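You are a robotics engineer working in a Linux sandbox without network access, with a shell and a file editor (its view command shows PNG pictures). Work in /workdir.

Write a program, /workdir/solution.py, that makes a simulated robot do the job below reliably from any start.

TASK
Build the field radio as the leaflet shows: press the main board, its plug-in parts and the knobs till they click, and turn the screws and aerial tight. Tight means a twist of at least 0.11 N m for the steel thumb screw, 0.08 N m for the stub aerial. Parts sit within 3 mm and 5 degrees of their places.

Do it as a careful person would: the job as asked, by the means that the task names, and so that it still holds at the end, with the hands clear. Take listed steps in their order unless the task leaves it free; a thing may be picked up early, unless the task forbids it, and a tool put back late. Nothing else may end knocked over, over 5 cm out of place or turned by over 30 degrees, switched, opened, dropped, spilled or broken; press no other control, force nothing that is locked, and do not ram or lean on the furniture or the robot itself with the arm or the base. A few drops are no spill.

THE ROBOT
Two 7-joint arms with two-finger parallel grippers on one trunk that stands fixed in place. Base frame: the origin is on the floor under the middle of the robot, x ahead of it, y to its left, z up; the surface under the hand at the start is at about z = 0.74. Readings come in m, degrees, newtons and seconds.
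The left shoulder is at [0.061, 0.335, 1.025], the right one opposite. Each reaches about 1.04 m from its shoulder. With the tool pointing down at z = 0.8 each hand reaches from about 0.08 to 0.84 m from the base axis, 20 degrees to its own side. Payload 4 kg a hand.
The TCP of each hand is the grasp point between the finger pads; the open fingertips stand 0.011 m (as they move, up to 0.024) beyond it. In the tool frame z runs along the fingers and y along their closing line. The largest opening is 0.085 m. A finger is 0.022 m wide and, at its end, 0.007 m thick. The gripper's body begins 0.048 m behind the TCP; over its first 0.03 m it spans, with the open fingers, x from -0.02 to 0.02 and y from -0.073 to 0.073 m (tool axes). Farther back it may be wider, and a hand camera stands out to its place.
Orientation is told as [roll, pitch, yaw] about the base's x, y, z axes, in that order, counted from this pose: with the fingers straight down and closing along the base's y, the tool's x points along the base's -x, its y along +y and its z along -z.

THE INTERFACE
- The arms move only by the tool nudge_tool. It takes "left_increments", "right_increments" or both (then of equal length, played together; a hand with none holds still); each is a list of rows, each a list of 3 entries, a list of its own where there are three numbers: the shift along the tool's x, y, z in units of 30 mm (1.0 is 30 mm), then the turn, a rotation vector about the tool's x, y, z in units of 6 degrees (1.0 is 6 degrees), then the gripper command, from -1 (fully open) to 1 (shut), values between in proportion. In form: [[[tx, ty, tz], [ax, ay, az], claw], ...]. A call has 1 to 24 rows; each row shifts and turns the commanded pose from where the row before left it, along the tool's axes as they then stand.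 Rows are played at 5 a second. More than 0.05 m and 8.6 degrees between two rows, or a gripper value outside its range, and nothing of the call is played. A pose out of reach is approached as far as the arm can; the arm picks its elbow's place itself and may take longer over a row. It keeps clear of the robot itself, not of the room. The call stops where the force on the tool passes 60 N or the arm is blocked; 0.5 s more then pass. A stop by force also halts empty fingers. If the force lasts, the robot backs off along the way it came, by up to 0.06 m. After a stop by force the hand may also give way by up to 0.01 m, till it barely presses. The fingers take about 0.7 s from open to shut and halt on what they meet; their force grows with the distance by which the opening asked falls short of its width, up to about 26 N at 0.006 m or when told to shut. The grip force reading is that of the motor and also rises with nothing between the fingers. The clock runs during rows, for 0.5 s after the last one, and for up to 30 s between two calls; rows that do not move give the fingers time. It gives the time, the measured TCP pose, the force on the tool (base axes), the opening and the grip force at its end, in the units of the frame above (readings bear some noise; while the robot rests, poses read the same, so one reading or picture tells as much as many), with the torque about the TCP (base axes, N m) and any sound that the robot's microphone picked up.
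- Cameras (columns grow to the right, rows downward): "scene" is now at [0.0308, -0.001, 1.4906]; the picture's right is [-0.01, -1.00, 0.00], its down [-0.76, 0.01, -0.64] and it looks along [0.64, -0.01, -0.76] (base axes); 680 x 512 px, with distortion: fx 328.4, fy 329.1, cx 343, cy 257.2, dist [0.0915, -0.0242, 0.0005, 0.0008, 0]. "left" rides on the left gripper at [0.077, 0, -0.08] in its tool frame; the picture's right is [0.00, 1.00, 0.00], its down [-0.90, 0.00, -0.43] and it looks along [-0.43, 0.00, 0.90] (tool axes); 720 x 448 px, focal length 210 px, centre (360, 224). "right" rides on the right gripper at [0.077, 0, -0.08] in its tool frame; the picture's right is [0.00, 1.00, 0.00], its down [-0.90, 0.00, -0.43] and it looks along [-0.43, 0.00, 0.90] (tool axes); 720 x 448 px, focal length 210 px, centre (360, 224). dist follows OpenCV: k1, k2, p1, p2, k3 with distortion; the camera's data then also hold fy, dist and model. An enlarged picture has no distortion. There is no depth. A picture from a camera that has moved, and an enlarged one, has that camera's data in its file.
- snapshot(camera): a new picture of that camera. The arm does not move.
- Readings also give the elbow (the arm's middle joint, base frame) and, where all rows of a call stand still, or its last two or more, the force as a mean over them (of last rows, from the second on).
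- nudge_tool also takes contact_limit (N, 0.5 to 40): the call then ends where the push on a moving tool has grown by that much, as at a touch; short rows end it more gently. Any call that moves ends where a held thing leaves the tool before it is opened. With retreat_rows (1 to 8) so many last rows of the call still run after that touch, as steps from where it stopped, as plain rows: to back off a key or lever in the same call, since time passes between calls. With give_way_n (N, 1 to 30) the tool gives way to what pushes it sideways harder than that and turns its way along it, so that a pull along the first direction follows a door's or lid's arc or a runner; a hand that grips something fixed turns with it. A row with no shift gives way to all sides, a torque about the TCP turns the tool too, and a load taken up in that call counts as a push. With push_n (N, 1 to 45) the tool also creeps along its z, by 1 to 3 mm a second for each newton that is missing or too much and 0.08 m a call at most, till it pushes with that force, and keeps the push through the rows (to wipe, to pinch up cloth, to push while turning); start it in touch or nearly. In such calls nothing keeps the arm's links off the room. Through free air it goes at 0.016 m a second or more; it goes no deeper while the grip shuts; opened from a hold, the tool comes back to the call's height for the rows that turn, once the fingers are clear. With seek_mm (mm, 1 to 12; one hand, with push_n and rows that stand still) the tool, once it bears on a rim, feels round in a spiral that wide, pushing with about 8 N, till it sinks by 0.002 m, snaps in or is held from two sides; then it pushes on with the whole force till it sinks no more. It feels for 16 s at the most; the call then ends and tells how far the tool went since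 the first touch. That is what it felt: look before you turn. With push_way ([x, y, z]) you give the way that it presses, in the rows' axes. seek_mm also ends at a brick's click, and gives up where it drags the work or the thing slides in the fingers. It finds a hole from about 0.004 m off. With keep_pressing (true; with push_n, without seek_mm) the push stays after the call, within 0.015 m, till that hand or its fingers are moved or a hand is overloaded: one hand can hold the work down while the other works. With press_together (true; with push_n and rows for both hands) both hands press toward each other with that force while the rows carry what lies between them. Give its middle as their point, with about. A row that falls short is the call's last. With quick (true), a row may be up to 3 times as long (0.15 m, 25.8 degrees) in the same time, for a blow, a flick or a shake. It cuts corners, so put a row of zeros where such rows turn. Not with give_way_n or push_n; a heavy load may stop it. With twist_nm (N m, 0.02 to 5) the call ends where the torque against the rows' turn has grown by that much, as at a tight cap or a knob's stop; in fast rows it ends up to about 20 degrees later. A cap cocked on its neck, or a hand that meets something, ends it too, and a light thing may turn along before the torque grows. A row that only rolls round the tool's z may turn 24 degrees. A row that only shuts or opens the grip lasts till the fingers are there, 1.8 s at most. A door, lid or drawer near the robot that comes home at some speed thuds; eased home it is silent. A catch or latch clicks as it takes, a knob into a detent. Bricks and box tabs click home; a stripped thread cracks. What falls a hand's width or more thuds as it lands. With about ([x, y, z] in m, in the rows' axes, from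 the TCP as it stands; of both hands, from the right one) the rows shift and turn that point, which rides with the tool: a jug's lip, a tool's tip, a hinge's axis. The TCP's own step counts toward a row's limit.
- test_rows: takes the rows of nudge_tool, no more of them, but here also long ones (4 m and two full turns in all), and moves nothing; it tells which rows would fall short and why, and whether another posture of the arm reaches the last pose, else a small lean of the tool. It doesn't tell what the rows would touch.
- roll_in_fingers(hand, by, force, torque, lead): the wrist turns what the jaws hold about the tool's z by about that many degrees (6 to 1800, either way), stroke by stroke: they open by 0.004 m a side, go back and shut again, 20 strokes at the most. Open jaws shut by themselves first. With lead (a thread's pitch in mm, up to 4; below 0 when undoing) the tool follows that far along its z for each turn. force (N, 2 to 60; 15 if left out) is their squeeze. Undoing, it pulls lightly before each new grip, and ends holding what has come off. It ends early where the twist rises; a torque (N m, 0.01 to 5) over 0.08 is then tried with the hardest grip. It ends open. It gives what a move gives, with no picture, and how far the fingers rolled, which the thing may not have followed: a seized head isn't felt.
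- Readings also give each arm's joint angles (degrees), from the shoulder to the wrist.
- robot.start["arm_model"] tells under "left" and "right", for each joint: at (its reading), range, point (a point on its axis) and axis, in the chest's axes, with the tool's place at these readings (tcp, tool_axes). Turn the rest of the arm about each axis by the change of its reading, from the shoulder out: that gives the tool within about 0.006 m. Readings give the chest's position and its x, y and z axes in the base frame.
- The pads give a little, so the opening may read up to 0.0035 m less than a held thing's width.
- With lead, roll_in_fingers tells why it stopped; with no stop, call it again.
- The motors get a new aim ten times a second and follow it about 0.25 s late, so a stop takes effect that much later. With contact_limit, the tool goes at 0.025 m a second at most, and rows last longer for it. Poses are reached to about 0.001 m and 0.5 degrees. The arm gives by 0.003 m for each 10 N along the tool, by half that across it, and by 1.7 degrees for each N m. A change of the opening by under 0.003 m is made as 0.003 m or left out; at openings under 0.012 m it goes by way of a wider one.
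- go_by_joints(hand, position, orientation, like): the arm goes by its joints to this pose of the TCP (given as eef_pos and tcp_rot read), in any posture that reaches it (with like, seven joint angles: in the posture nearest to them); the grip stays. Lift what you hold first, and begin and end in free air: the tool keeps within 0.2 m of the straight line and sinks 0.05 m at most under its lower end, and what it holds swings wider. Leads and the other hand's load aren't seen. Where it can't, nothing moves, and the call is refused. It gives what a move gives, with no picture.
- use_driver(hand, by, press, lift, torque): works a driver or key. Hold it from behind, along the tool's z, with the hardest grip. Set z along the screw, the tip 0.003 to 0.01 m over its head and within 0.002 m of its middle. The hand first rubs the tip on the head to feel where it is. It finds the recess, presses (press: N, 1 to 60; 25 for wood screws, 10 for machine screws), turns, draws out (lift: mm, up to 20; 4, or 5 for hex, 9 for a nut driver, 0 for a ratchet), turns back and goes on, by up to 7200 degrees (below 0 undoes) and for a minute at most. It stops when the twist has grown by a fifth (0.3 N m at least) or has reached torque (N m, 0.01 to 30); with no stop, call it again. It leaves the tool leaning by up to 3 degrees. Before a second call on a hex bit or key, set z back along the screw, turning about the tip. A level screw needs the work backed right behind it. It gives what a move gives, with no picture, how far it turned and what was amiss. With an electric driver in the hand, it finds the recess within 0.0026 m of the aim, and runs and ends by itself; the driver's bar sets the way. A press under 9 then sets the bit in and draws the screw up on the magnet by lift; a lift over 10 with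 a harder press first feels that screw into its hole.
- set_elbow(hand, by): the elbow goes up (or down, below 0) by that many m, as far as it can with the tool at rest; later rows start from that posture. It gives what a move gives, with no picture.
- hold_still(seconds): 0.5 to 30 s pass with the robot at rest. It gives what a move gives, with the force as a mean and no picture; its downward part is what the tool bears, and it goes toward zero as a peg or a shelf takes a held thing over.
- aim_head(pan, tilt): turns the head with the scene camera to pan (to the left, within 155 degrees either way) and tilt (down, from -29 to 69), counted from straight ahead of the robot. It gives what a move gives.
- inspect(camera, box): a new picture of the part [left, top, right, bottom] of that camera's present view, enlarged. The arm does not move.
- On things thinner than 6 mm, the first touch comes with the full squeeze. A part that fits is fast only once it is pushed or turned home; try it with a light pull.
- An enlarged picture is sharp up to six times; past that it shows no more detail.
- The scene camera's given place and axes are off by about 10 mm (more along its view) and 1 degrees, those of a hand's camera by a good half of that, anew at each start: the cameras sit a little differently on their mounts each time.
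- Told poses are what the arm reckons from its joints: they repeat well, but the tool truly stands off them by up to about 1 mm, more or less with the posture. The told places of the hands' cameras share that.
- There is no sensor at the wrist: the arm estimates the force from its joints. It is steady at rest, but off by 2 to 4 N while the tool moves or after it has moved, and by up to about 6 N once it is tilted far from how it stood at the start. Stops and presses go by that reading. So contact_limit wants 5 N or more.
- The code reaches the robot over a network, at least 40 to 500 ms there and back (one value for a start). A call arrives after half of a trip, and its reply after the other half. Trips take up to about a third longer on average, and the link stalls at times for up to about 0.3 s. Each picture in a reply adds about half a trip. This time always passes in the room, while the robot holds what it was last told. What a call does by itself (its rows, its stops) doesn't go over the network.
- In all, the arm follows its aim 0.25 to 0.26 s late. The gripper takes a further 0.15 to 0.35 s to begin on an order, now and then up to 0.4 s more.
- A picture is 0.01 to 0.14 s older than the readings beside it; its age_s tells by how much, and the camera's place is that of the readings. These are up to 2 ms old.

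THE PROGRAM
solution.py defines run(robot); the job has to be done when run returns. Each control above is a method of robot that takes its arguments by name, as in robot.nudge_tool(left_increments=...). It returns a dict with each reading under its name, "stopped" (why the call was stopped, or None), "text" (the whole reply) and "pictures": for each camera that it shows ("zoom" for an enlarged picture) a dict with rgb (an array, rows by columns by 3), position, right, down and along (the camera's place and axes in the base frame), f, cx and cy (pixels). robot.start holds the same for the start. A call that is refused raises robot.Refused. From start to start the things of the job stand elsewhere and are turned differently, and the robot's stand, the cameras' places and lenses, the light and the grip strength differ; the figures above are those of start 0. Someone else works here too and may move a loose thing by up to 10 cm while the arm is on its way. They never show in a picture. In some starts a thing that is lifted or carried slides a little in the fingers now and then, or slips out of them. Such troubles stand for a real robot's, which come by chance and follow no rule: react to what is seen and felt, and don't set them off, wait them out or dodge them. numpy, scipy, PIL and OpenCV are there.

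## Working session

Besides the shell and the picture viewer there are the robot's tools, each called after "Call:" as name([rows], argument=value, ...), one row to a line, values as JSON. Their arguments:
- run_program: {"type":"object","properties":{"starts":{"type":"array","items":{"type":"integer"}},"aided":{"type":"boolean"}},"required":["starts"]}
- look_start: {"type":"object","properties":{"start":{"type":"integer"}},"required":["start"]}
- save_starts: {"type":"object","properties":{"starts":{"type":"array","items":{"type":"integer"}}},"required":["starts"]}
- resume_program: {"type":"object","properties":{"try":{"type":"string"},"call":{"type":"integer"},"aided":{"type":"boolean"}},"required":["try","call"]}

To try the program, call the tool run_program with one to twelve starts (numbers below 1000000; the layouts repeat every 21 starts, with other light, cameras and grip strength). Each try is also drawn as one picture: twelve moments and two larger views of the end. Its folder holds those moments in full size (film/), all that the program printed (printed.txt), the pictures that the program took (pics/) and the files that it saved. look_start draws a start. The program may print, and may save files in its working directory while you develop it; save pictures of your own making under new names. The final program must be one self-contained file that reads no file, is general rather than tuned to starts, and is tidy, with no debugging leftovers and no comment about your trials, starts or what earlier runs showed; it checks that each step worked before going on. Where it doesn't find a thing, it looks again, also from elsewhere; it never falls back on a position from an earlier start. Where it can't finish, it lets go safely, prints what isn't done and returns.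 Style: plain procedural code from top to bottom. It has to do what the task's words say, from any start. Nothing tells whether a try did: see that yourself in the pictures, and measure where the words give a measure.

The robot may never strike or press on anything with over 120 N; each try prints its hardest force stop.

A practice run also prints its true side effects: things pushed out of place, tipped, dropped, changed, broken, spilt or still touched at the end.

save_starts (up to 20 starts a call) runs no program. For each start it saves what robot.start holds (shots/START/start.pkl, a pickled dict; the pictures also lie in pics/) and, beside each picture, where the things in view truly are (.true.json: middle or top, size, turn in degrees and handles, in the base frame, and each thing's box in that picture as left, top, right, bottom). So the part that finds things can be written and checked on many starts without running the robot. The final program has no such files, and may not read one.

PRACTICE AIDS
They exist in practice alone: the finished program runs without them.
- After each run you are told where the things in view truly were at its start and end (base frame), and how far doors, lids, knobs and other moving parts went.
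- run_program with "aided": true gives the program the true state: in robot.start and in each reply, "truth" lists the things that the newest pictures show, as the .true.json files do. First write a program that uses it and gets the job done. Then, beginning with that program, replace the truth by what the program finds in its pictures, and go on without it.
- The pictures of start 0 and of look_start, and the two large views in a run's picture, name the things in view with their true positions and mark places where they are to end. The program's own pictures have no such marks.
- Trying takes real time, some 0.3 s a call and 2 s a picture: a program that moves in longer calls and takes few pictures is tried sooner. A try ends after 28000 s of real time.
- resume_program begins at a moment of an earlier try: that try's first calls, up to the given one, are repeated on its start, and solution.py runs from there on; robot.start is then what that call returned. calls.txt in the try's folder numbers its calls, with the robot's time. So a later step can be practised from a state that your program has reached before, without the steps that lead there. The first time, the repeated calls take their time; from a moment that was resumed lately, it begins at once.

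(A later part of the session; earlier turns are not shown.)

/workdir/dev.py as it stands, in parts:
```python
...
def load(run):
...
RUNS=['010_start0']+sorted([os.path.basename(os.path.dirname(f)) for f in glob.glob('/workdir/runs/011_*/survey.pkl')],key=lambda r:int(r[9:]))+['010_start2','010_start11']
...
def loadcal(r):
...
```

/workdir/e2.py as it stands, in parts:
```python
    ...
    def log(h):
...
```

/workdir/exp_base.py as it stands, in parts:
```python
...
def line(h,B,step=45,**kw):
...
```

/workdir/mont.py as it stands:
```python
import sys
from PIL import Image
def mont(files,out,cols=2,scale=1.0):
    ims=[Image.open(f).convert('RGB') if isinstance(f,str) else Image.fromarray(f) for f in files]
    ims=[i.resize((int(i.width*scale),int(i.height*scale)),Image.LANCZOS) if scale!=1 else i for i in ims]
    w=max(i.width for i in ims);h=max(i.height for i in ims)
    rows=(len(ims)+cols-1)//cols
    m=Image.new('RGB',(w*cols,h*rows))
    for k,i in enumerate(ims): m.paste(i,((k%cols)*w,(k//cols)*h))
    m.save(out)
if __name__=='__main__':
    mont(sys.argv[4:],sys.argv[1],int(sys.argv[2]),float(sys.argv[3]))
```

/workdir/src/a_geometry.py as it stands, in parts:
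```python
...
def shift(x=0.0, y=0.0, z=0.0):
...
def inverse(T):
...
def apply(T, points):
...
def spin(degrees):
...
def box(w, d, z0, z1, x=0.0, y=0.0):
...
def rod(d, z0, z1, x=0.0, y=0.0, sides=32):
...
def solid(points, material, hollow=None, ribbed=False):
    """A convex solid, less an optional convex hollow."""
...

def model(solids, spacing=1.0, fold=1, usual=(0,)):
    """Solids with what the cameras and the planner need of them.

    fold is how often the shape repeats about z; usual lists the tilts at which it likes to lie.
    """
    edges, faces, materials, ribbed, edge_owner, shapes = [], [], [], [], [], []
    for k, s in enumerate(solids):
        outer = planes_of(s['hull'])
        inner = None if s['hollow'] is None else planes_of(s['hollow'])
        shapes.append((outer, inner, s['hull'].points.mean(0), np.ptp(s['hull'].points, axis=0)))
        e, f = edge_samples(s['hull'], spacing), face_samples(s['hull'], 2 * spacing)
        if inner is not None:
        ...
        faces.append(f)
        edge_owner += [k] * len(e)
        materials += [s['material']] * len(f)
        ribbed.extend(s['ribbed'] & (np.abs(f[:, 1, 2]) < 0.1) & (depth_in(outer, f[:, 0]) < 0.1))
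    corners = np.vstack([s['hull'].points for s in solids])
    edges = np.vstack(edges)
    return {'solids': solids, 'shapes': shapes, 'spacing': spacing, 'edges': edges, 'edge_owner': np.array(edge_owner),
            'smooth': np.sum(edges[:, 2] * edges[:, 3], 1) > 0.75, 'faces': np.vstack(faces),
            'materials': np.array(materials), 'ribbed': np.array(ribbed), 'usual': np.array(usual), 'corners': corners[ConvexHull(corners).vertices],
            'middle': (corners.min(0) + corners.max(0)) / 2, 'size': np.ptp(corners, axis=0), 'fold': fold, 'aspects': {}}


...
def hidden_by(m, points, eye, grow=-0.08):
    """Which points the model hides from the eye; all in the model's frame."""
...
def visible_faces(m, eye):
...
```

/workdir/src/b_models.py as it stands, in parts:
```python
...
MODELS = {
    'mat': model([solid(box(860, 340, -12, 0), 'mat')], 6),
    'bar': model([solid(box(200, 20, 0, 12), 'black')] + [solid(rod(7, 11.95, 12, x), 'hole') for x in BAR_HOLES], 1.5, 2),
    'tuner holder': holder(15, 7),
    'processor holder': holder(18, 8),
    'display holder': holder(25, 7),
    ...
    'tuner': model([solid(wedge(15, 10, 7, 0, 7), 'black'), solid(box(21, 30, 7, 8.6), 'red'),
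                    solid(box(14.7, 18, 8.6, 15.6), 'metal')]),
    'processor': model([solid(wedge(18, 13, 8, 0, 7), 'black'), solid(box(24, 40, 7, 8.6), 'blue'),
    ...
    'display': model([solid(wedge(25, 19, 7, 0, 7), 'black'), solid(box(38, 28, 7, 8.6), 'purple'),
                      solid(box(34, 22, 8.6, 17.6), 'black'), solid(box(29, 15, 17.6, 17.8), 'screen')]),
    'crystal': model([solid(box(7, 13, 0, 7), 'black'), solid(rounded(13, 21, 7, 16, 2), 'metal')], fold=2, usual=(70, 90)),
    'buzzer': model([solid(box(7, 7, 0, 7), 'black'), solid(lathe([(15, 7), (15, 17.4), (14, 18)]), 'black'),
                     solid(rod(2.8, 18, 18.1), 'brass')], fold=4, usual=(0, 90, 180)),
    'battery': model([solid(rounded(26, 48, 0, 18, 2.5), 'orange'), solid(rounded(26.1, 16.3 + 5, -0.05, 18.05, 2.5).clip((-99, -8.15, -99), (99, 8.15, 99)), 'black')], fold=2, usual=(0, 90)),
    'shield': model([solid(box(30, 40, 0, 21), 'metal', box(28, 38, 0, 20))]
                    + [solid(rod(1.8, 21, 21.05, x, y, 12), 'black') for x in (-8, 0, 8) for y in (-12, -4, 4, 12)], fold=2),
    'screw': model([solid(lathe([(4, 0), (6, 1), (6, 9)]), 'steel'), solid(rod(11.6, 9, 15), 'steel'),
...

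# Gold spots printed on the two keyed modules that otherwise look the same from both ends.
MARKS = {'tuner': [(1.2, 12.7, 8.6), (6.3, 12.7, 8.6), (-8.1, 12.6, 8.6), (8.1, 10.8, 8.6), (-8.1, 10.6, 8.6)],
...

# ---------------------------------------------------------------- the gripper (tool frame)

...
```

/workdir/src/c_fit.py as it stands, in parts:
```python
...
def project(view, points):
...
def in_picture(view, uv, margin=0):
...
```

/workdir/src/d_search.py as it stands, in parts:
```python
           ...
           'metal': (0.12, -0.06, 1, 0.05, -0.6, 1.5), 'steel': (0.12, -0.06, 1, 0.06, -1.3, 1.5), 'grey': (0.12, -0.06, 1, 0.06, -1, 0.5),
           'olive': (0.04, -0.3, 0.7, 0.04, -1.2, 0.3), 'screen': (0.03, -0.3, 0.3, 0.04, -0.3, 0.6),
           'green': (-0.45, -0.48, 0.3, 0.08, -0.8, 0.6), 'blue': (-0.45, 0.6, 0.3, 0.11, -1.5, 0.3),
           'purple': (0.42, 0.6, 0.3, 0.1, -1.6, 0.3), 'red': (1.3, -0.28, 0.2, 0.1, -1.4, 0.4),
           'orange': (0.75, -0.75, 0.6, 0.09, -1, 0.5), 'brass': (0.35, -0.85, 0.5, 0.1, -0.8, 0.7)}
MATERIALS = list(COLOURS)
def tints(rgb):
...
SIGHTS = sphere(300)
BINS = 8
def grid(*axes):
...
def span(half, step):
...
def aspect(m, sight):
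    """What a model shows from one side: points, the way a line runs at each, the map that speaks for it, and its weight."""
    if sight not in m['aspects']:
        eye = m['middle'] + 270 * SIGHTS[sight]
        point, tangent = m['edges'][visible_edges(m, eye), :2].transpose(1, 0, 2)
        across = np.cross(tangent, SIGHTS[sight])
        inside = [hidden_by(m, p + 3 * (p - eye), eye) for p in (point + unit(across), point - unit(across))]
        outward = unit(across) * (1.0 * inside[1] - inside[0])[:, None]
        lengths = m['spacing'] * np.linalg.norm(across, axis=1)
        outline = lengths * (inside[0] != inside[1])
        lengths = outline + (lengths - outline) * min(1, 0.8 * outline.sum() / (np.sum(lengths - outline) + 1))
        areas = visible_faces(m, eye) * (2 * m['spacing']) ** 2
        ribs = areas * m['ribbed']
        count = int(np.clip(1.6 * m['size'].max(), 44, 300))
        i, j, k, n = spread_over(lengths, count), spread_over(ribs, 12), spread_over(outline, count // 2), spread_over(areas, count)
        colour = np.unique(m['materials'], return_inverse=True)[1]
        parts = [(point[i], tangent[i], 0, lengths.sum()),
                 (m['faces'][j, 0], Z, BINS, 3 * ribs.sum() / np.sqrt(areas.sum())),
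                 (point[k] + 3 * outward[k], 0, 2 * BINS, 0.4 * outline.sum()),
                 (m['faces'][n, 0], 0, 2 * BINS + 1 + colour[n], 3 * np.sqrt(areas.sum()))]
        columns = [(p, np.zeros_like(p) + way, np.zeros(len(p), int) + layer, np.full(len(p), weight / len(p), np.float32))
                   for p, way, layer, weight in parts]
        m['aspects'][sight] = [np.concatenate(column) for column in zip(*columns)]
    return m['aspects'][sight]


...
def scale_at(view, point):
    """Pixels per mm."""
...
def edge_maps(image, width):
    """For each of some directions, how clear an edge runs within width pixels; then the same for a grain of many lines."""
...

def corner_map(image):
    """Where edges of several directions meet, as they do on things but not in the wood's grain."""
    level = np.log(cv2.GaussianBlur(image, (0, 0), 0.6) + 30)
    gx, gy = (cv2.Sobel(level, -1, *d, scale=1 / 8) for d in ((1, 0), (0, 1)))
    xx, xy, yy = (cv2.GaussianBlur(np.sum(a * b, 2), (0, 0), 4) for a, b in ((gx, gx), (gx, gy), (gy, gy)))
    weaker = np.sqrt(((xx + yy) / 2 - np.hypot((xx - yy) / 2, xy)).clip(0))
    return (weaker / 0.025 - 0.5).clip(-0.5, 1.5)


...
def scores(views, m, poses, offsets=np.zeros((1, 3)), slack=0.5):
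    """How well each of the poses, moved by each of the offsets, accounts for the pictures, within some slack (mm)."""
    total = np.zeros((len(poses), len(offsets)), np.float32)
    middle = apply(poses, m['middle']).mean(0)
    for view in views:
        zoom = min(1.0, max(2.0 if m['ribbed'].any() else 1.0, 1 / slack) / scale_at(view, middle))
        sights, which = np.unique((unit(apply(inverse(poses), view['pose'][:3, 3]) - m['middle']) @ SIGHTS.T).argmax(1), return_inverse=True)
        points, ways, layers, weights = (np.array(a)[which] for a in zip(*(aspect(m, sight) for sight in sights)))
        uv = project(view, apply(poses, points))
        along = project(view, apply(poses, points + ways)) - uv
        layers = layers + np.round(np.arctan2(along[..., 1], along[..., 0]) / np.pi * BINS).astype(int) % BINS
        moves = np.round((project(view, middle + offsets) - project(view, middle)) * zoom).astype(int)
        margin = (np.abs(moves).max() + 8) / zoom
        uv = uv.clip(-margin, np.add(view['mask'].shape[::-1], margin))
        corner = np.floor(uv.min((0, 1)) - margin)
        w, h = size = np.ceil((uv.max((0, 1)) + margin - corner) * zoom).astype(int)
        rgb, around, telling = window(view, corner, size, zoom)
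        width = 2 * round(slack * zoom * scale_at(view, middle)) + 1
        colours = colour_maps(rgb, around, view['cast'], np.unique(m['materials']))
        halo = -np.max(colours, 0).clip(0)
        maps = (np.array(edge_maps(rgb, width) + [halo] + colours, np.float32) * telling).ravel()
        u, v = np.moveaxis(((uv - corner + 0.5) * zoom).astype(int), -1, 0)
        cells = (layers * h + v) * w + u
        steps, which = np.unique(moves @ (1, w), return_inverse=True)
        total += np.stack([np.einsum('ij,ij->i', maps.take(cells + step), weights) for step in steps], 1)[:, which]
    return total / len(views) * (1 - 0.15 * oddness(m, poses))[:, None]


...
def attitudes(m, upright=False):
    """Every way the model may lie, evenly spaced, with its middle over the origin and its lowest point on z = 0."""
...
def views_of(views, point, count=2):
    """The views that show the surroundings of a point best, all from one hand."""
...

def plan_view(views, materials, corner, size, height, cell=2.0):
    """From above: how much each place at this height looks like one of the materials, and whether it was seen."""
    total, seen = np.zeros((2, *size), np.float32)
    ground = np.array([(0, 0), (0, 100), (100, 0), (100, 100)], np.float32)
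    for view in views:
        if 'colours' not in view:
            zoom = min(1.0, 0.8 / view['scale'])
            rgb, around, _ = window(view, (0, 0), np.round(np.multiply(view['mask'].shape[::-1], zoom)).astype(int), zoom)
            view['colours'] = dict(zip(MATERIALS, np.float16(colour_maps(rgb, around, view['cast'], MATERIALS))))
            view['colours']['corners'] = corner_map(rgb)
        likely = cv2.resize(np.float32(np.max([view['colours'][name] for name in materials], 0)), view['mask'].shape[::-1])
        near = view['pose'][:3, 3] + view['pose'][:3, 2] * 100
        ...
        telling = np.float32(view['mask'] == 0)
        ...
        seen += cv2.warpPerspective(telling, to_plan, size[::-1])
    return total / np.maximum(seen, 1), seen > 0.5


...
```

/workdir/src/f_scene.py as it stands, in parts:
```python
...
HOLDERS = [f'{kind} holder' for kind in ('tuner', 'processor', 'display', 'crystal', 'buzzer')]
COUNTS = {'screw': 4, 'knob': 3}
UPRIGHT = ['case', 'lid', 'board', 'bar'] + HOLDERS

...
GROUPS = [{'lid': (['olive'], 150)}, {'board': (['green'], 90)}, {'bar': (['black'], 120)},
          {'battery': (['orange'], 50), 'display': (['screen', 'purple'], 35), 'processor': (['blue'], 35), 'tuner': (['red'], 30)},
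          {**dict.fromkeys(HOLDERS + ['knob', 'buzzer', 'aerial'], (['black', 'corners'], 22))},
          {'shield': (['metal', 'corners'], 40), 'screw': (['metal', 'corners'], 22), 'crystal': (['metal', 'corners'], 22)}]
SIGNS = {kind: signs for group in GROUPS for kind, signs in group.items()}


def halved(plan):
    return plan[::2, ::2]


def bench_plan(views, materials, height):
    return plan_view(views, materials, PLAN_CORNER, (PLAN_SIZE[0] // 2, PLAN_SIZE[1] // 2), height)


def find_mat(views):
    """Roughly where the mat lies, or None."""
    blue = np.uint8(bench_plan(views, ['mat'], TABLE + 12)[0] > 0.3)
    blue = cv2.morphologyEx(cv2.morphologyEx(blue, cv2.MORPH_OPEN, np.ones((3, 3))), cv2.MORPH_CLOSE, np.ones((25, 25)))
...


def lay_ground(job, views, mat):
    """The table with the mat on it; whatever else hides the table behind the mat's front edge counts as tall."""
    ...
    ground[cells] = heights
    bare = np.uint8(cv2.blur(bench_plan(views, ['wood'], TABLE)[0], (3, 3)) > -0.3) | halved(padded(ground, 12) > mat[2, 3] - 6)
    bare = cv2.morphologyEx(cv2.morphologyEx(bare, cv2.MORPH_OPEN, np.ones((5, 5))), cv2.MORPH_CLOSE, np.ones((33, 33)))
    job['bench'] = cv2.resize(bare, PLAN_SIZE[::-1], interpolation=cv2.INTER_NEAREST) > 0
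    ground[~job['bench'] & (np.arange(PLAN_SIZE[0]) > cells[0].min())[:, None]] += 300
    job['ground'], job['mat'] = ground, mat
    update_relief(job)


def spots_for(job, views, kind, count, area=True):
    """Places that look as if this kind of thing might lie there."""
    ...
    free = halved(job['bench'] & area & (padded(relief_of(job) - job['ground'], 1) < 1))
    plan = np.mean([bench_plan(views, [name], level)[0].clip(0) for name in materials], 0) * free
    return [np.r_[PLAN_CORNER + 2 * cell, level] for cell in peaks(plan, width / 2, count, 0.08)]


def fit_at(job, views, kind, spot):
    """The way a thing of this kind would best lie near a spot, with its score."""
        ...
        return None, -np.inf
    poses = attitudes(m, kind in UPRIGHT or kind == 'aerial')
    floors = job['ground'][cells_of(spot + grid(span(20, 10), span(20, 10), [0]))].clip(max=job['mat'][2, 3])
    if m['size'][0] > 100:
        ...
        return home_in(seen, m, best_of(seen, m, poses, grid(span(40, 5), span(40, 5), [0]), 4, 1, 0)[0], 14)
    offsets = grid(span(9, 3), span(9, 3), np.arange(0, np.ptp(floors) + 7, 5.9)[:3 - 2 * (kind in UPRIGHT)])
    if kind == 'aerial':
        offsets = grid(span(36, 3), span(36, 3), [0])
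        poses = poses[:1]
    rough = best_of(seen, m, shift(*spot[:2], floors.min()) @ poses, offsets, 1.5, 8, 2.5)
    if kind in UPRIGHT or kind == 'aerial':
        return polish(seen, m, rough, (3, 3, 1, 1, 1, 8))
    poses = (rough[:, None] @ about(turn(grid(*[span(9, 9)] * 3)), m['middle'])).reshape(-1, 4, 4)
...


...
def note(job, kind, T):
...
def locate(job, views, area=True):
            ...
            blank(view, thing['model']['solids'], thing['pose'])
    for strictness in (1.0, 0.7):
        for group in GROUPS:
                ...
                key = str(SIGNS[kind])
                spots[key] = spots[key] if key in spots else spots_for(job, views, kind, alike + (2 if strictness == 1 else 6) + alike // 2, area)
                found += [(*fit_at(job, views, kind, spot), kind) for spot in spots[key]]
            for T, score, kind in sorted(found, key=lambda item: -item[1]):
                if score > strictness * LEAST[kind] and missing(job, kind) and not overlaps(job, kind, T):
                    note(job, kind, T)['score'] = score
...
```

View /workdir/v/a.png

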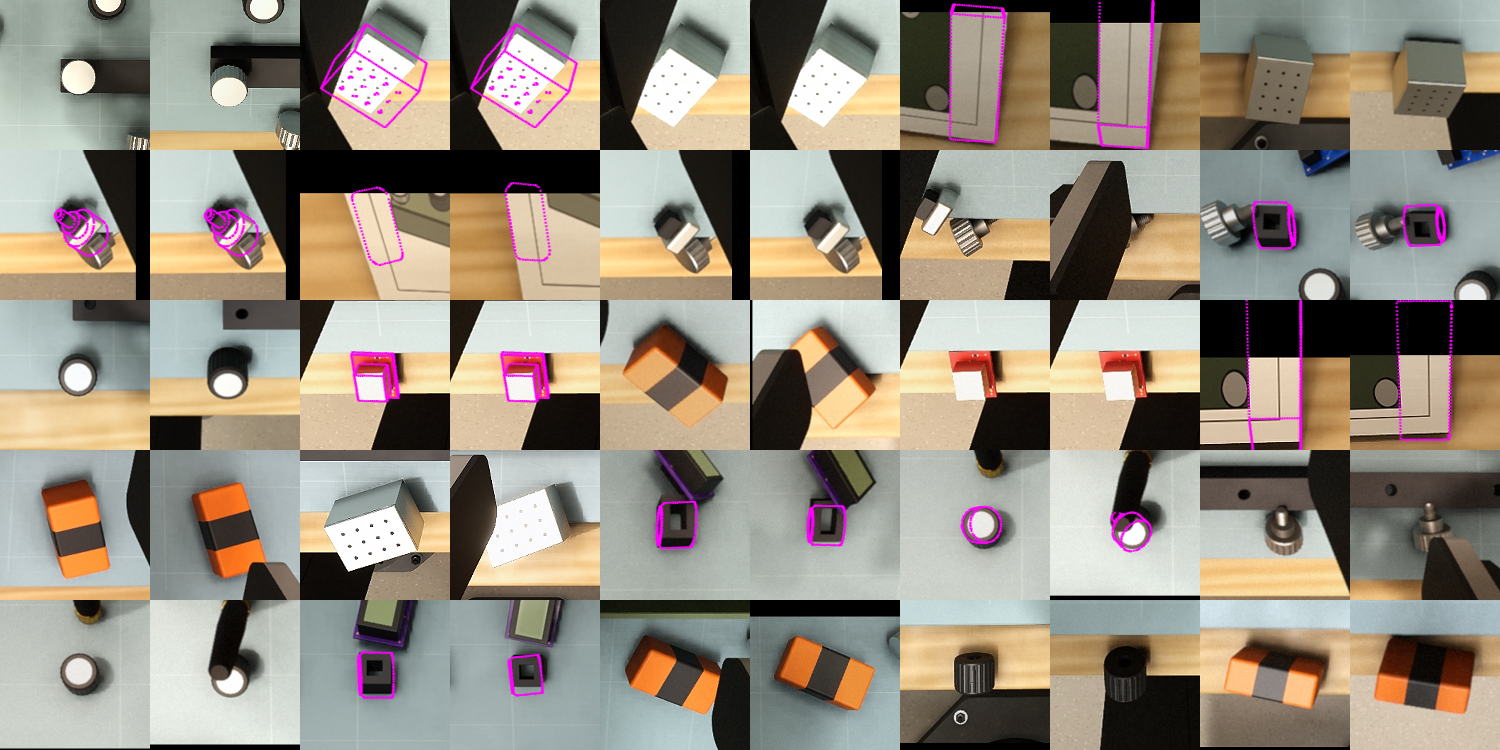

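```bash
cd /workdir && export OMP_NUM_THREADS=1 OPENBLAS_NUM_THREADS=1; python - <<'E'
s=open('src/a_geometry.py').read()
s=s.replace("def model(solids, spacing=1.0, fold=1, usual=(0,)):","def model(solids, spacing=1.0, fold=1, usual=(0,), dots=()):")
s=s.replace("usual lists the tilts at which it likes to lie.","usual lists the tilts at which it likes to lie; dots are small marks on its top.")
s=s.replace("'usual': np.array(usual), 'corners'","'usual': np.array(usual),\n            'dots': np.reshape(dots, (-1, 3)), 'corners'")
open('src/a_geometry.py','w').write(s)
s=open('src/b_models.py').read()
a=s.index('# Gold spots printed');b=s.index('# ---------------------------------------------------------------- the gripper')
s=s[:a]+'\n'+s[b:]
s=s.replace("solid(box(14.7, 18, 8.6, 15.6), 'metal')]),","solid(box(14.7, 18, 8.6, 15.6), 'metal')],\n                   dots=[(1.2, 12.7, 8.6), (6.3, 12.7, 8.6), (-8.1, 12.6, 8.6), (8.1, 10.8, 8.6), (-8.1, 10.6, 8.6)]),")
s=s.replace("solid(box(29, 15, 17.6, 17.8), 'screen')]),","solid(box(29, 15, 17.6, 17.8), 'screen')],\n                     dots=[(2, 11.8, 8.6), (16.4, -11.9, 8.6)]),")
s=s.replace("fold=4, usual=(0, 90, 180))","fold=4, usual=(0, 90, 180), dots=[(0, 0, 18.1)])")
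s=s.replace("""box(28, 38, 0, 20))]
                    + [solid(rod(1.8, 21, 21.05, x, y, 12), 'black') for x in (-8, 0, 8) for y in (-12, -4, 4, 12)], fold=2),""","""box(28, 38, 0, 20))], fold=2,
                    dots=[(x, y, 21) for x in (-8, 0, 8) for y in (-12, -4, 4, 12)]),""")
open('src/b_models.py','w').write(s)
s=open('src/d_search.py').read()
s=s.replace("""                 (m['faces'][n, 0], 0, 2 * BINS + 1 + colour[n], 3 * np.sqrt(areas.sum()))]
        columns = [(p, np.zeros_like(p) + way, np.zeros(len(p), int) + layer, np.full(len(p), weight / len(p), np.float32))
""","""                 (m['dots'], 0, 2 * BINS + 1, 6.0 * ~hidden_by(m, m['dots'], eye) * (SIGHTS[sight, 2] > 0.3)),
                 (m['faces'][n, 0], 0, 2 * BINS + 2 + colour[n], 3 * np.sqrt(areas.sum()) / count)]
        columns = [(p, np.zeros_like(p) + way, np.zeros(len(p), int) + layer, np.zeros(len(p), np.float32) + np.float32(weight))
""")
s=s.replace("(point[i], tangent[i], 0, lengths.sum()),","(point[i], tangent[i], 0, lengths.sum() / len(i)),").replace("3 * ribs.sum() / np.sqrt(areas.sum())),","3 * ribs.sum() / np.sqrt(areas.sum()) / len(j)),").replace("0.4 * outline.sum()),","0.4 * outline.sum() / len(k)),")
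s=s.replace('def corner_map(','''def dot_map(image, scale, width):
    """How clear a small round spot lies within width pixels."""
    level = np.log(cv2.GaussianBlur(image.mean(2), (0, 0), 0.55 * scale) + 30)
    xx, xy, yy = (cv2.Sobel(level, -1, *d, scale=scale ** 2 / 4) for d in ((2, 0), (1, 1), (0, 2)))
    weaker = np.square((np.abs(xx + yy) / 2 - np.hypot((xx - yy) / 2, xy)).clip(0))
    return cv2.dilate(weaker / (weaker + 0.05 ** 2), np.ones((width, width))) - 0.3


def corner_map(''')
s=s.replace("""        width = 2 * round(slack * zoom * scale_at(view, middle)) + 1
""","""        scale = zoom * scale_at(view, middle)
        width = 2 * round(slack * scale) + 1
""").replace("edge_maps(rgb, width) + [halo] + colours","edge_maps(rgb, width) + [halo, dot_map(rgb, scale, width)] + colours")
open('src/d_search.py','w').write(s)

s=open('src/f_scene.py').read()
s=s.replace("""          {**dict.fromkeys(HOLDERS + ['knob', 'buzzer', 'aerial'], (['black', 'corners'], 22))},
""","""          dict.fromkeys(HOLDERS, (['black', 'corners'], 22)), dict.fromkeys(['knob', 'buzzer', 'aerial'], (['black', 'corners'], 22)),
""")
s=s.replace("""SIGNS = {kind: signs for group in GROUPS for kind, signs in group.items()}
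""","""SIGNS = {kind: signs for group in GROUPS for kind, signs in group.items()}

# What each thing scores in clear view.
CLEAR = {'lid': 600, 'board': 500, 'bar': 350, 'battery': 200, 'display': 190, 'processor': 190, 'tuner': 130, 'knob': 130,
         'buzzer': 95, 'aerial': 150, 'shield': 180, 'screw': 125, 'crystal': 75, **dict.fromkeys(HOLDERS, 180)}
""")
s=s.replace("""    bare = cv2.morphologyEx(cv2.morphologyEx(bare, cv2.MORPH_OPEN, np.ones((5, 5))), cv2.MORPH_CLOSE, np.ones((33, 33)))
""","""    bare = cv2.morphologyEx(bare, cv2.MORPH_OPEN, np.ones((5, 5)))
    bare |= cv2.erode(cv2.dilate(bare, np.ones((33, 33))), np.ones((65, 65)))
""")
s=s.replace("""    offsets = grid(span(9, 3), span(9, 3), np.arange(0, np.ptp(floors) + 7, 5.9)[:3 - 2 * (kind in UPRIGHT)])
    if kind == 'aerial':
        offsets = grid(span(36, 3), span(36, 3), [0])
        poses = poses[:1]
""","""    around = span(max(9, 0.36 * m['size'].max()), 3)
    offsets = grid(around, around, np.arange(0, np.ptp(floors) + 7, 5.9)[:3 - 2 * (kind in UPRIGHT)])
""")
s=s.replace("    poses = attitudes(m, kind in UPRIGHT or kind == 'aerial')\n","    poses = attitudes(m, kind in UPRIGHT)[:1 if kind == 'aerial' else None]\n")
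s=s.replace("    if kind in UPRIGHT or kind == 'aerial':\n","    if kind in UPRIGHT:\n")
s=s.replace("UPRIGHT = ['case', 'lid', 'board', 'bar'] + HOLDERS","UPRIGHT = ['case', 'lid', 'board', 'bar', 'aerial'] + HOLDERS")
s=s.replace("np.arange(0, np.ptp(floors) + 7, 5.9)[:3 - 2 * (kind in UPRIGHT)])","[np.ptp(floors)] if kind in UPRIGHT else np.arange(0, np.ptp(floors) + 7, 5.9))")
s=s.replace("    for strictness in (1.0, 0.7):","    for least in (0.6, 0.4):").replace("(2 if strictness == 1 else 6)","(4 if least > 0.5 else 8)")
s=s.replace("sorted(found, key=lambda item: -item[1]):\n                if score > strictness * LEAST[kind]","sorted(found, key=lambda item: -item[1] / CLEAR[item[2]]):\n                if score > least * CLEAR[kind]")
open('src/f_scene.py','w').write(s)
E
time python t17.py; python t20.py
```

```text
011_start1 35s mat [-5.75 -1.58  0.  ]; MISS screw [ 567. -165.  767.] 63; MISS tuner holder [ 795. -164.  758.] 100; MISS crystal holder [ 720. -230.  758.] 98
010_start0 36s mat [-1.89 -2.87  0.  ]; MISS knob [ 494. -248.  751.] 132
011_start3 29s mat [-0.89  0.76  0.19]; MISS crystal [ 575. -264.  758.] 334; MISS shield [524.  57. 762.] 0
011_start4 28s mat [-0.91  3.75 -0.  ]; MISS tuner holder [ 796. -116.  758.] 100; MISS crystal holder [ 722. -181.  758.] 98
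011_start6 29s mat [-0.05 -3.1   0.33]; MISS shield [503. 186. 758.] 429; MISS aerial [ 685. -212.  799.] 5
011_start5 31s mat [ 0.53 -2.68 -0.  ]; MISS crystal [ 501. -186.  749.] 461
011_start7 27s mat [-0.12 -1.96  0.  ]
011_start8 32s mat [-2.39 -3.44  0.43]
011_start9 27s mat [-2.52 -1.38 -0.  ]; MISS tuner holder [ 795. -166.  759.] 98; MISS crystal holder [ 720. -231.  759.] 100
011_start10 28s mat [-0.87  1.43  0.18]; MISS battery [516. 374. 761.] 0; MISS tuner [497. -73. 748.] 14
011_start12 25s mat [-0.58 -1.02 -0.  ]; MISS battery [561.  36. 761.] 0
011_start13 25s mat [ 0.24 -0.43  0.  ]; MISS tuner holder [ 795. -115.  758.] 100; MISS crystal holder [ 720. -181.  758.] 98
011_start14 27s mat [-2.22 -2.42 -0.  ]; MISS display [ 747. -134.  762.] 5; MISS tuner holder [796. -67. 759.] 99; MISS crystal holder [ 721. -133.  759.] 99
010_start2 26s mat [0.18 0.08 0.28]; MISS battery [596. 136. 761.] 0; MISS knob [488.  29. 751.] 15
010_start11 23s mat [ 1.61 -1.52  0.  ]; MISS battery [490. 169. 753.] 0; MISS knob [ 483. -231.  749.] 7; MISS tuner holder [795.  33. 759.] 97; MISS crystal holder [720. -32. 759.] 100
lid 15 good [571. 619. 635. 637.] 668.0 bad on others [] bad on nothing [140, 108, 96]
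board 20 good [364. 514. 514. 534.] 547.0 bad on others [] bad on nothing []
bar 17 good [317. 336. 342. 347.] 374.0 bad on others [-41, -47, -97] bad on nothing [-10, -23, -39]
battery 12 good [107. 107. 192. 195.] 220.0 bad on others [] bad on nothing []
display 14 good [115. 164. 170. 195.] 230.0 bad on others [] bad on nothing [14, 4, 2]
processor 15 good [157. 160. 160. 178.] 213.0 bad on others [9] bad on nothing []
tuner 14 good [ 91. 112. 121. 124.] 135.0 bad on others [] bad on nothing [110, 6, 5]
tuner holder 15 good [123. 139. 141. 149.] 161.0 bad on others [158, 151, 151] bad on nothing [50, 44, 20]
processor holder 15 good [149. 153. 165. 165.] 169.0 bad on others [149, 147, 146] bad on nothing [55, 48, 6]
display holder 18 good [125. 166. 170. 173.] 188.0 bad on others [127, 119, 118] bad on nothing [54, 49, 25]
crystal holder 15 good [127. 140. 146. 146.] 155.0 bad on others [169, 167, 166] bad on nothing [44, 44, 35]
buzzer holder 15 good [122. 123. 123. 126.] 132.0 bad on others [115, 114, 111] bad on nothing [47, 44, 36]
knob 42 good [ 92.  98. 100. 101.] 136.0 bad on others [92, 77, 75] bad on nothing [89, 89, 64]
buzzer 17 good [54. 54. 56. 56.] 99.0 bad on others [62, 56, 54] bad on nothing [80, 59, 59]
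aerial 18 good [121. 137. 145. 151.] 163.0 bad on others [] bad on nothing [22, 21, 12]
shield 16 good [28. 79. 79. 88.] 146.0 bad on others [37, 35, 31] bad on nothing [129, 63, 58]
screw 59 good [66. 76. 79. 92.] 129.0 bad on others [85, 78, 75] bad on nothing [91, 63, 60]
crystal 17 good [22. 22. 43. 43.] 73.0 bad on others [67, 67, 67] bad on nothing [90, 78, 68]
miss 010_start0 knob [ 494. -248.  751.]
miss 011_start1 screw [ 567. -165.  767.]
false 011_start3 crystal [507.  63. 768.]
miss 011_start3 crystal [ 575. -264.  758.]
miss 011_start3 shield [524.  57. 762.]
false 011_start5 crystal [913.  19. 755.]
miss 011_start5 crystal [ 501. -186.  749.]
false 011_start6 shield [890.   3. 758.]
miss 011_start6 shield [503. 186. 758.]
false 011_start10 tuner [507. -75. 757.]
miss 011_start10 battery [516. 374. 761.]
miss 011_start10 tuner [497. -73. 748.]
miss 011_start12 battery [561.  36. 761.]
false 010_start2 knob [495.  28. 764.]
miss 010_start2 battery [596. 136. 761.]
miss 010_start2 knob [488.  29. 751.]
miss 010_start11 battery [490. 169. 753.]
real	3m48.290s
user	7m12.331s
sys	0m3.118s
```

```bash
cd /workdir && export OMP_NUM_THREADS=1 OPENBLAS_NUM_THREADS=1; cat > t21.py <<'E'
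from dev import *
ims=[]
for r in ['011_start12','010_start2','011_start6','011_start5']:
    d=loadcal(r);sv=[v for v in d['views'] if v['tag']=='survey'];job={'things':[]}
    mat=d['case']['left']@shift(0,-20,0);mat=shift(*mat[:3,3])@spin(-90)
    lay_ground(job,sv,mat);note(job,'case',d['case']['right'])
    c=[c for k,c,t in d['things'] if k=='battery'][0]
    print(r,c,[(s.round(),round(fit_at(job,sv,'battery',s)[1])) for s in spots_for(job,sv,'battery',5)])
    o=bench_plan(sv,['orange'],760)[0];w=bench_plan(sv,['wood'],740)[0]
    im=np.dstack([o.clip(0)*170,(w+1.5)*80,halved(~job['bench'])*255]).clip(0,255).astype(np.uint8)
    ims.append(im[::-1,::-1][:330,60:760].copy())
mont(ims,'v/a.png',2,1)
E
python t21.py
```

```text
011_start12 [561.  36. 761.] []
010_start2 [596. 136. 761.] []
011_start6 [570. 434. 761.] [(array([570., 426., 761.]), 222)]
011_start5 [568. 398. 761.] [(array([570., 402., 761.]), 231)]
```

View /workdir/v/a.png

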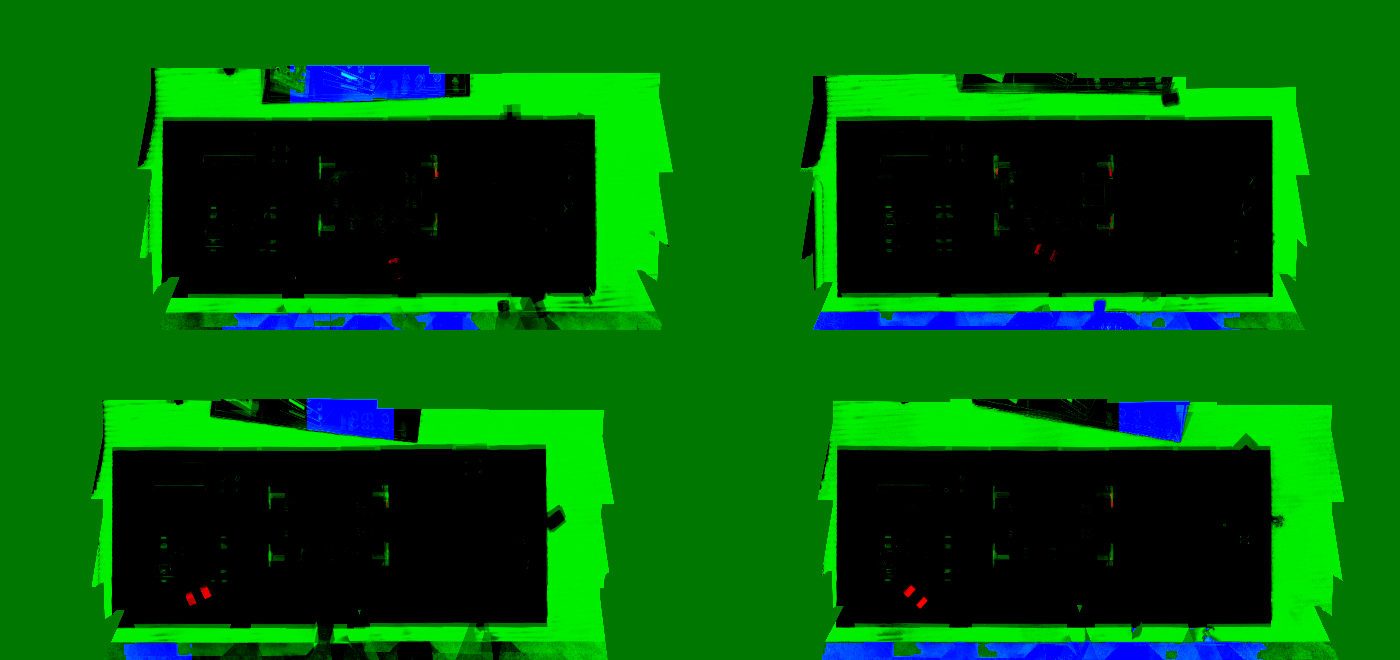

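```bash
cd /workdir && export OMP_NUM_THREADS=1 OPENBLAS_NUM_THREADS=1; cat > t22.py <<'E'
from dev import *
res=pickle.load(open('loc.pkl','rb'));import collections
acc=collections.defaultdict(list)
for r in RUNS:
    d=loadcal(r);sv=[v for v in d['views'] if v['tag']=='survey'];job={'things':[]}
    mat=d['case']['left']@shift(0,-20,0);lay_ground(job,sv,mat)
    th=[(k,T) for k,T in res[r][2] if k in('display','processor','tuner','board','lid','aerial')]
    c=[c for k,c,t in d['things'] if k=='battery'][0];th.append(('battery',fit_at(job,sv,'battery',c)[0]))
    for k,T in th:
        m=MODELS[k]
        for v in views_of(sv,apply(T,m['middle'])):
            f=visible_faces(m,apply(inverse(T),v['pose'][:3,3]));uv=project(v,apply(T,m['faces'][:,0]))
            for mt in set(m['materials'])&{'orange','red','blue','purple','screen','green','olive','brass'}:
                i=(f>0.5)&(m['materials']==mt)&in_picture(v,uv)
                if i.sum()<5: continue
                u=uv[i].round().astype(int);rgb=v['image'][u[:,1],u[:,0]]
                acc[mt].append(np.r_[np.median(tints(rgb)-v['cast'],0),np.median(np.log((rgb.mean(1)+12)/(v['around'][u[:,1],u[:,0]]+12.)))])
import matplotlib;matplotlib.use('Agg')
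E
sed -i '$d' t22.py; cat >> t22.py <<'E'
im=np.full((800,900,3),255,np.uint8);col={'orange':(255,128,0),'red':(255,0,0),'blue':(0,0,255),'purple':(160,0,200),'screen':(120,160,0),'green':(0,160,0),'olive':(90,90,0),'brass':(200,170,0)}
P=lambda a:(int(350+300*a[0]),int(350-300*a[1]))
for mt,a in acc.items():
    a=np.array(a);print(mt,len(a),np.percentile(a,[3,25,50,75,97],axis=0).T.round(2).tolist())
    for p in a: cv2.circle(im,P(p),3,col[mt],-1)
    c=np.array(COLOURS[mt][:2])-NEUTRAL;cv2.line(im,P(NEUTRAL+c*COLOURS[mt][2]),P(NEUTRAL+c*1.4),col[mt],1)
c=np.array(COLOURS['wood'][:2])-NEUTRAL;cv2.line(im,P(NEUTRAL+c*0.6),P(NEUTRAL+c*1.4),(0,0,0),2);cv2.circle(im,P((0,0)),5,(0,0,0))
mont([im],'v/a.png',1,0.8)
E
python t22.py
```

```text
olive 30 [[0.02, 0.03, 0.05, 0.06, 0.07], [-0.39, -0.37, -0.34, -0.31, -0.29], [-0.03, -0.02, -0.01, -0.01, -0.01]]
blue 60 [[-0.59, -0.35, -0.21, -0.1, 0.07], [0.08, 0.36, 0.44, 0.61, 0.76], [-0.84, -0.54, -0.4, -0.21, 0.05]]
green 30 [[-0.48, -0.34, -0.28, -0.19, -0.09], [-0.53, -0.44, -0.39, -0.34, -0.26], [-0.16, -0.12, -0.07, -0.06, 0.01]]
purple 60 [[0.23, 0.33, 0.43, 0.53, 0.71], [0.18, 0.37, 0.52, 0.67, 0.98], [-1.11, -0.77, -0.38, -0.21, -0.06]]
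red 59 [[0.29, 0.8, 0.98, 1.14, 1.57], [-0.25, -0.21, -0.17, -0.14, -0.06], [-0.68, -0.42, -0.31, -0.23, 0.13]]
screen 29 [[0.02, 0.03, 0.04, 0.06, 0.08], [-0.41, -0.36, -0.33, -0.26, -0.12], [-0.35, -0.12, -0.09, 0.03, 0.29]]
orange 30 [[0.34, 0.64, 0.73, 0.81, 0.94], [-0.93, -0.85, -0.8, -0.69, -0.38], [-0.87, -0.09, -0.03, 0.01, 0.17]]
brass 13 [[0.36, 0.42, 0.43, 0.43, 0.46], [-0.99, -0.86, -0.78, -0.75, -0.71], [-0.29, -0.2, -0.15, -0.1, -0.03]]
```

View /workdir/v/a.png

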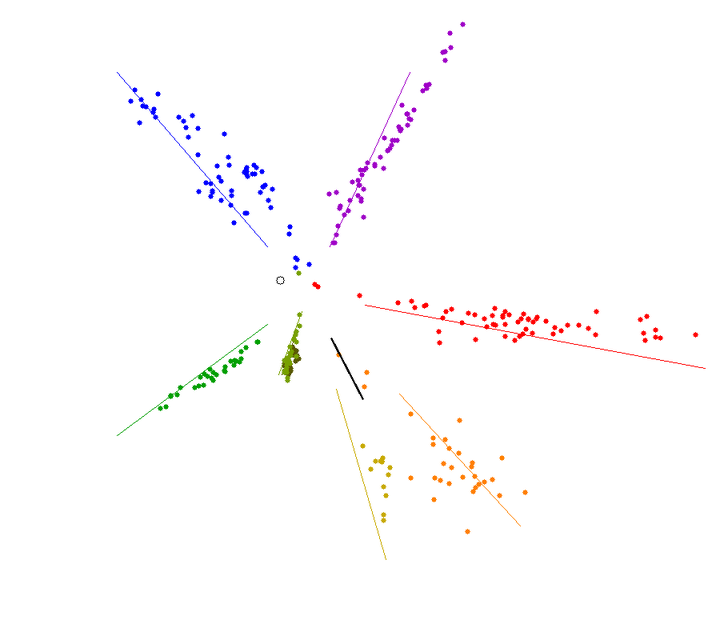

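```bash
cd /workdir && python - <<'E'
s=open('src/d_search.py').read()
s=s.replace("'green': (-0.45, -0.48, 0.3, 0.08, -0.8, 0.6), 'blue': (-0.45, 0.6, 0.3, 0.11, -1.5, 0.3),","'green': (-0.42, -0.48, 0.3, 0.07, -0.8, 0.6), 'blue': (-0.35, 0.6, 0.3, 0.11, -1.5, 0.3),")
s=s.replace("'purple': (0.42, 0.6, 0.3, 0.1, -1.6, 0.3), 'red': (1.3, -0.28, 0.2, 0.1, -1.4, 0.4),","'purple': (0.52, 0.66, 0.3, 0.1, -1.6, 0.3), 'red': (1.3, -0.2, 0.2, 0.1, -1.4, 0.4),")
s=s.replace("'orange': (0.75, -0.75, 0.6, 0.09, -1, 0.5), 'brass': (0.35, -0.85, 0.5, 0.1, -0.8, 0.7)}","'orange': (0.76, -0.8, 0.5, 0.12, -1.2, 0.6), 'brass': (0.43, -0.85, 0.5, 0.1, -0.8, 0.7)}")
s=s.replace("'olive': (0.04, -0.3, 0.7, 0.04, -1.2, 0.3)","'olive': (0.05, -0.33, 0.6, 0.04, -1.2, 0.3)")
s=s.replace('''def plan_view(views, materials, corner, size, height, cell=2.0):
    """From above: how much each place at this height looks like one of the materials, and whether it was seen."""''','''def plan_view(views, material, height, lowest=-1.5, cell=2.0):
    """From above: how much each place at this height looks like a material; 0 where it wasn't seen."""
    corner, size = PLAN_CORNER, (PLAN_SIZE[0] // 2, PLAN_SIZE[1] // 2)''')
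s=s.replace("np.float32(np.max([view['colours'][name] for name in materials], 0))","np.float32(view['colours'][material]).clip(lowest)")
s=s.replace("    return total / np.maximum(seen, 1), seen > 0.5\n","    return total / np.maximum(seen, 1)\n")
open('src/d_search.py','w').write(s)
s=open('src/f_scene.py').read()
a=s.index('def bench_plan');b=s.index('def find_mat')
s=s[:a]+s[b:]
s=s.replace("bench_plan(views, ['mat'], TABLE + 12)[0]","plan_view(views, 'mat', TABLE + 12)").replace("bench_plan(views, ['wood'], TABLE)[0]","plan_view(views, 'wood', TABLE)")
s=s.replace("bench_plan(views, [name], level)[0].clip(0)","plan_view(views, name, level, 0)")
s=s.replace("""    job['bench'] = cv2.resize(bare, PLAN_SIZE[::-1], interpolation=cv2.INTER_NEAREST) > 0
    ground[~job['bench'] & (np.arange(PLAN_SIZE[0]) > cells[0].min())[:, None]] += 300
""","""    behind = np.arange(PLAN_SIZE[0])[:, None] - cells[0].min()
    tall = (cv2.resize(bare, PLAN_SIZE[::-1], interpolation=cv2.INTER_NEAREST) == 0) & (behind > 50)
    ground[tall] += 300
    job['bench'] = ~tall & (behind > -70)
""")
s=s.replace("{'battery': (['orange'], 50),","{'battery': (['orange', 'corners'], 45),")
open('src/f_scene.py','w').write(s)
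s=open('t17.py').read()
s=s.replace("lay_ground(job,sv,mat)","lay_ground(job,sv+st,mat)")
open('t17.py','w').write(s)
E
export OMP_NUM_THREADS=1 OPENBLAS_NUM_THREADS=1; (python t17.py; python t20.py) > t17.out 2>&1 &
```

```text
(no output)
```

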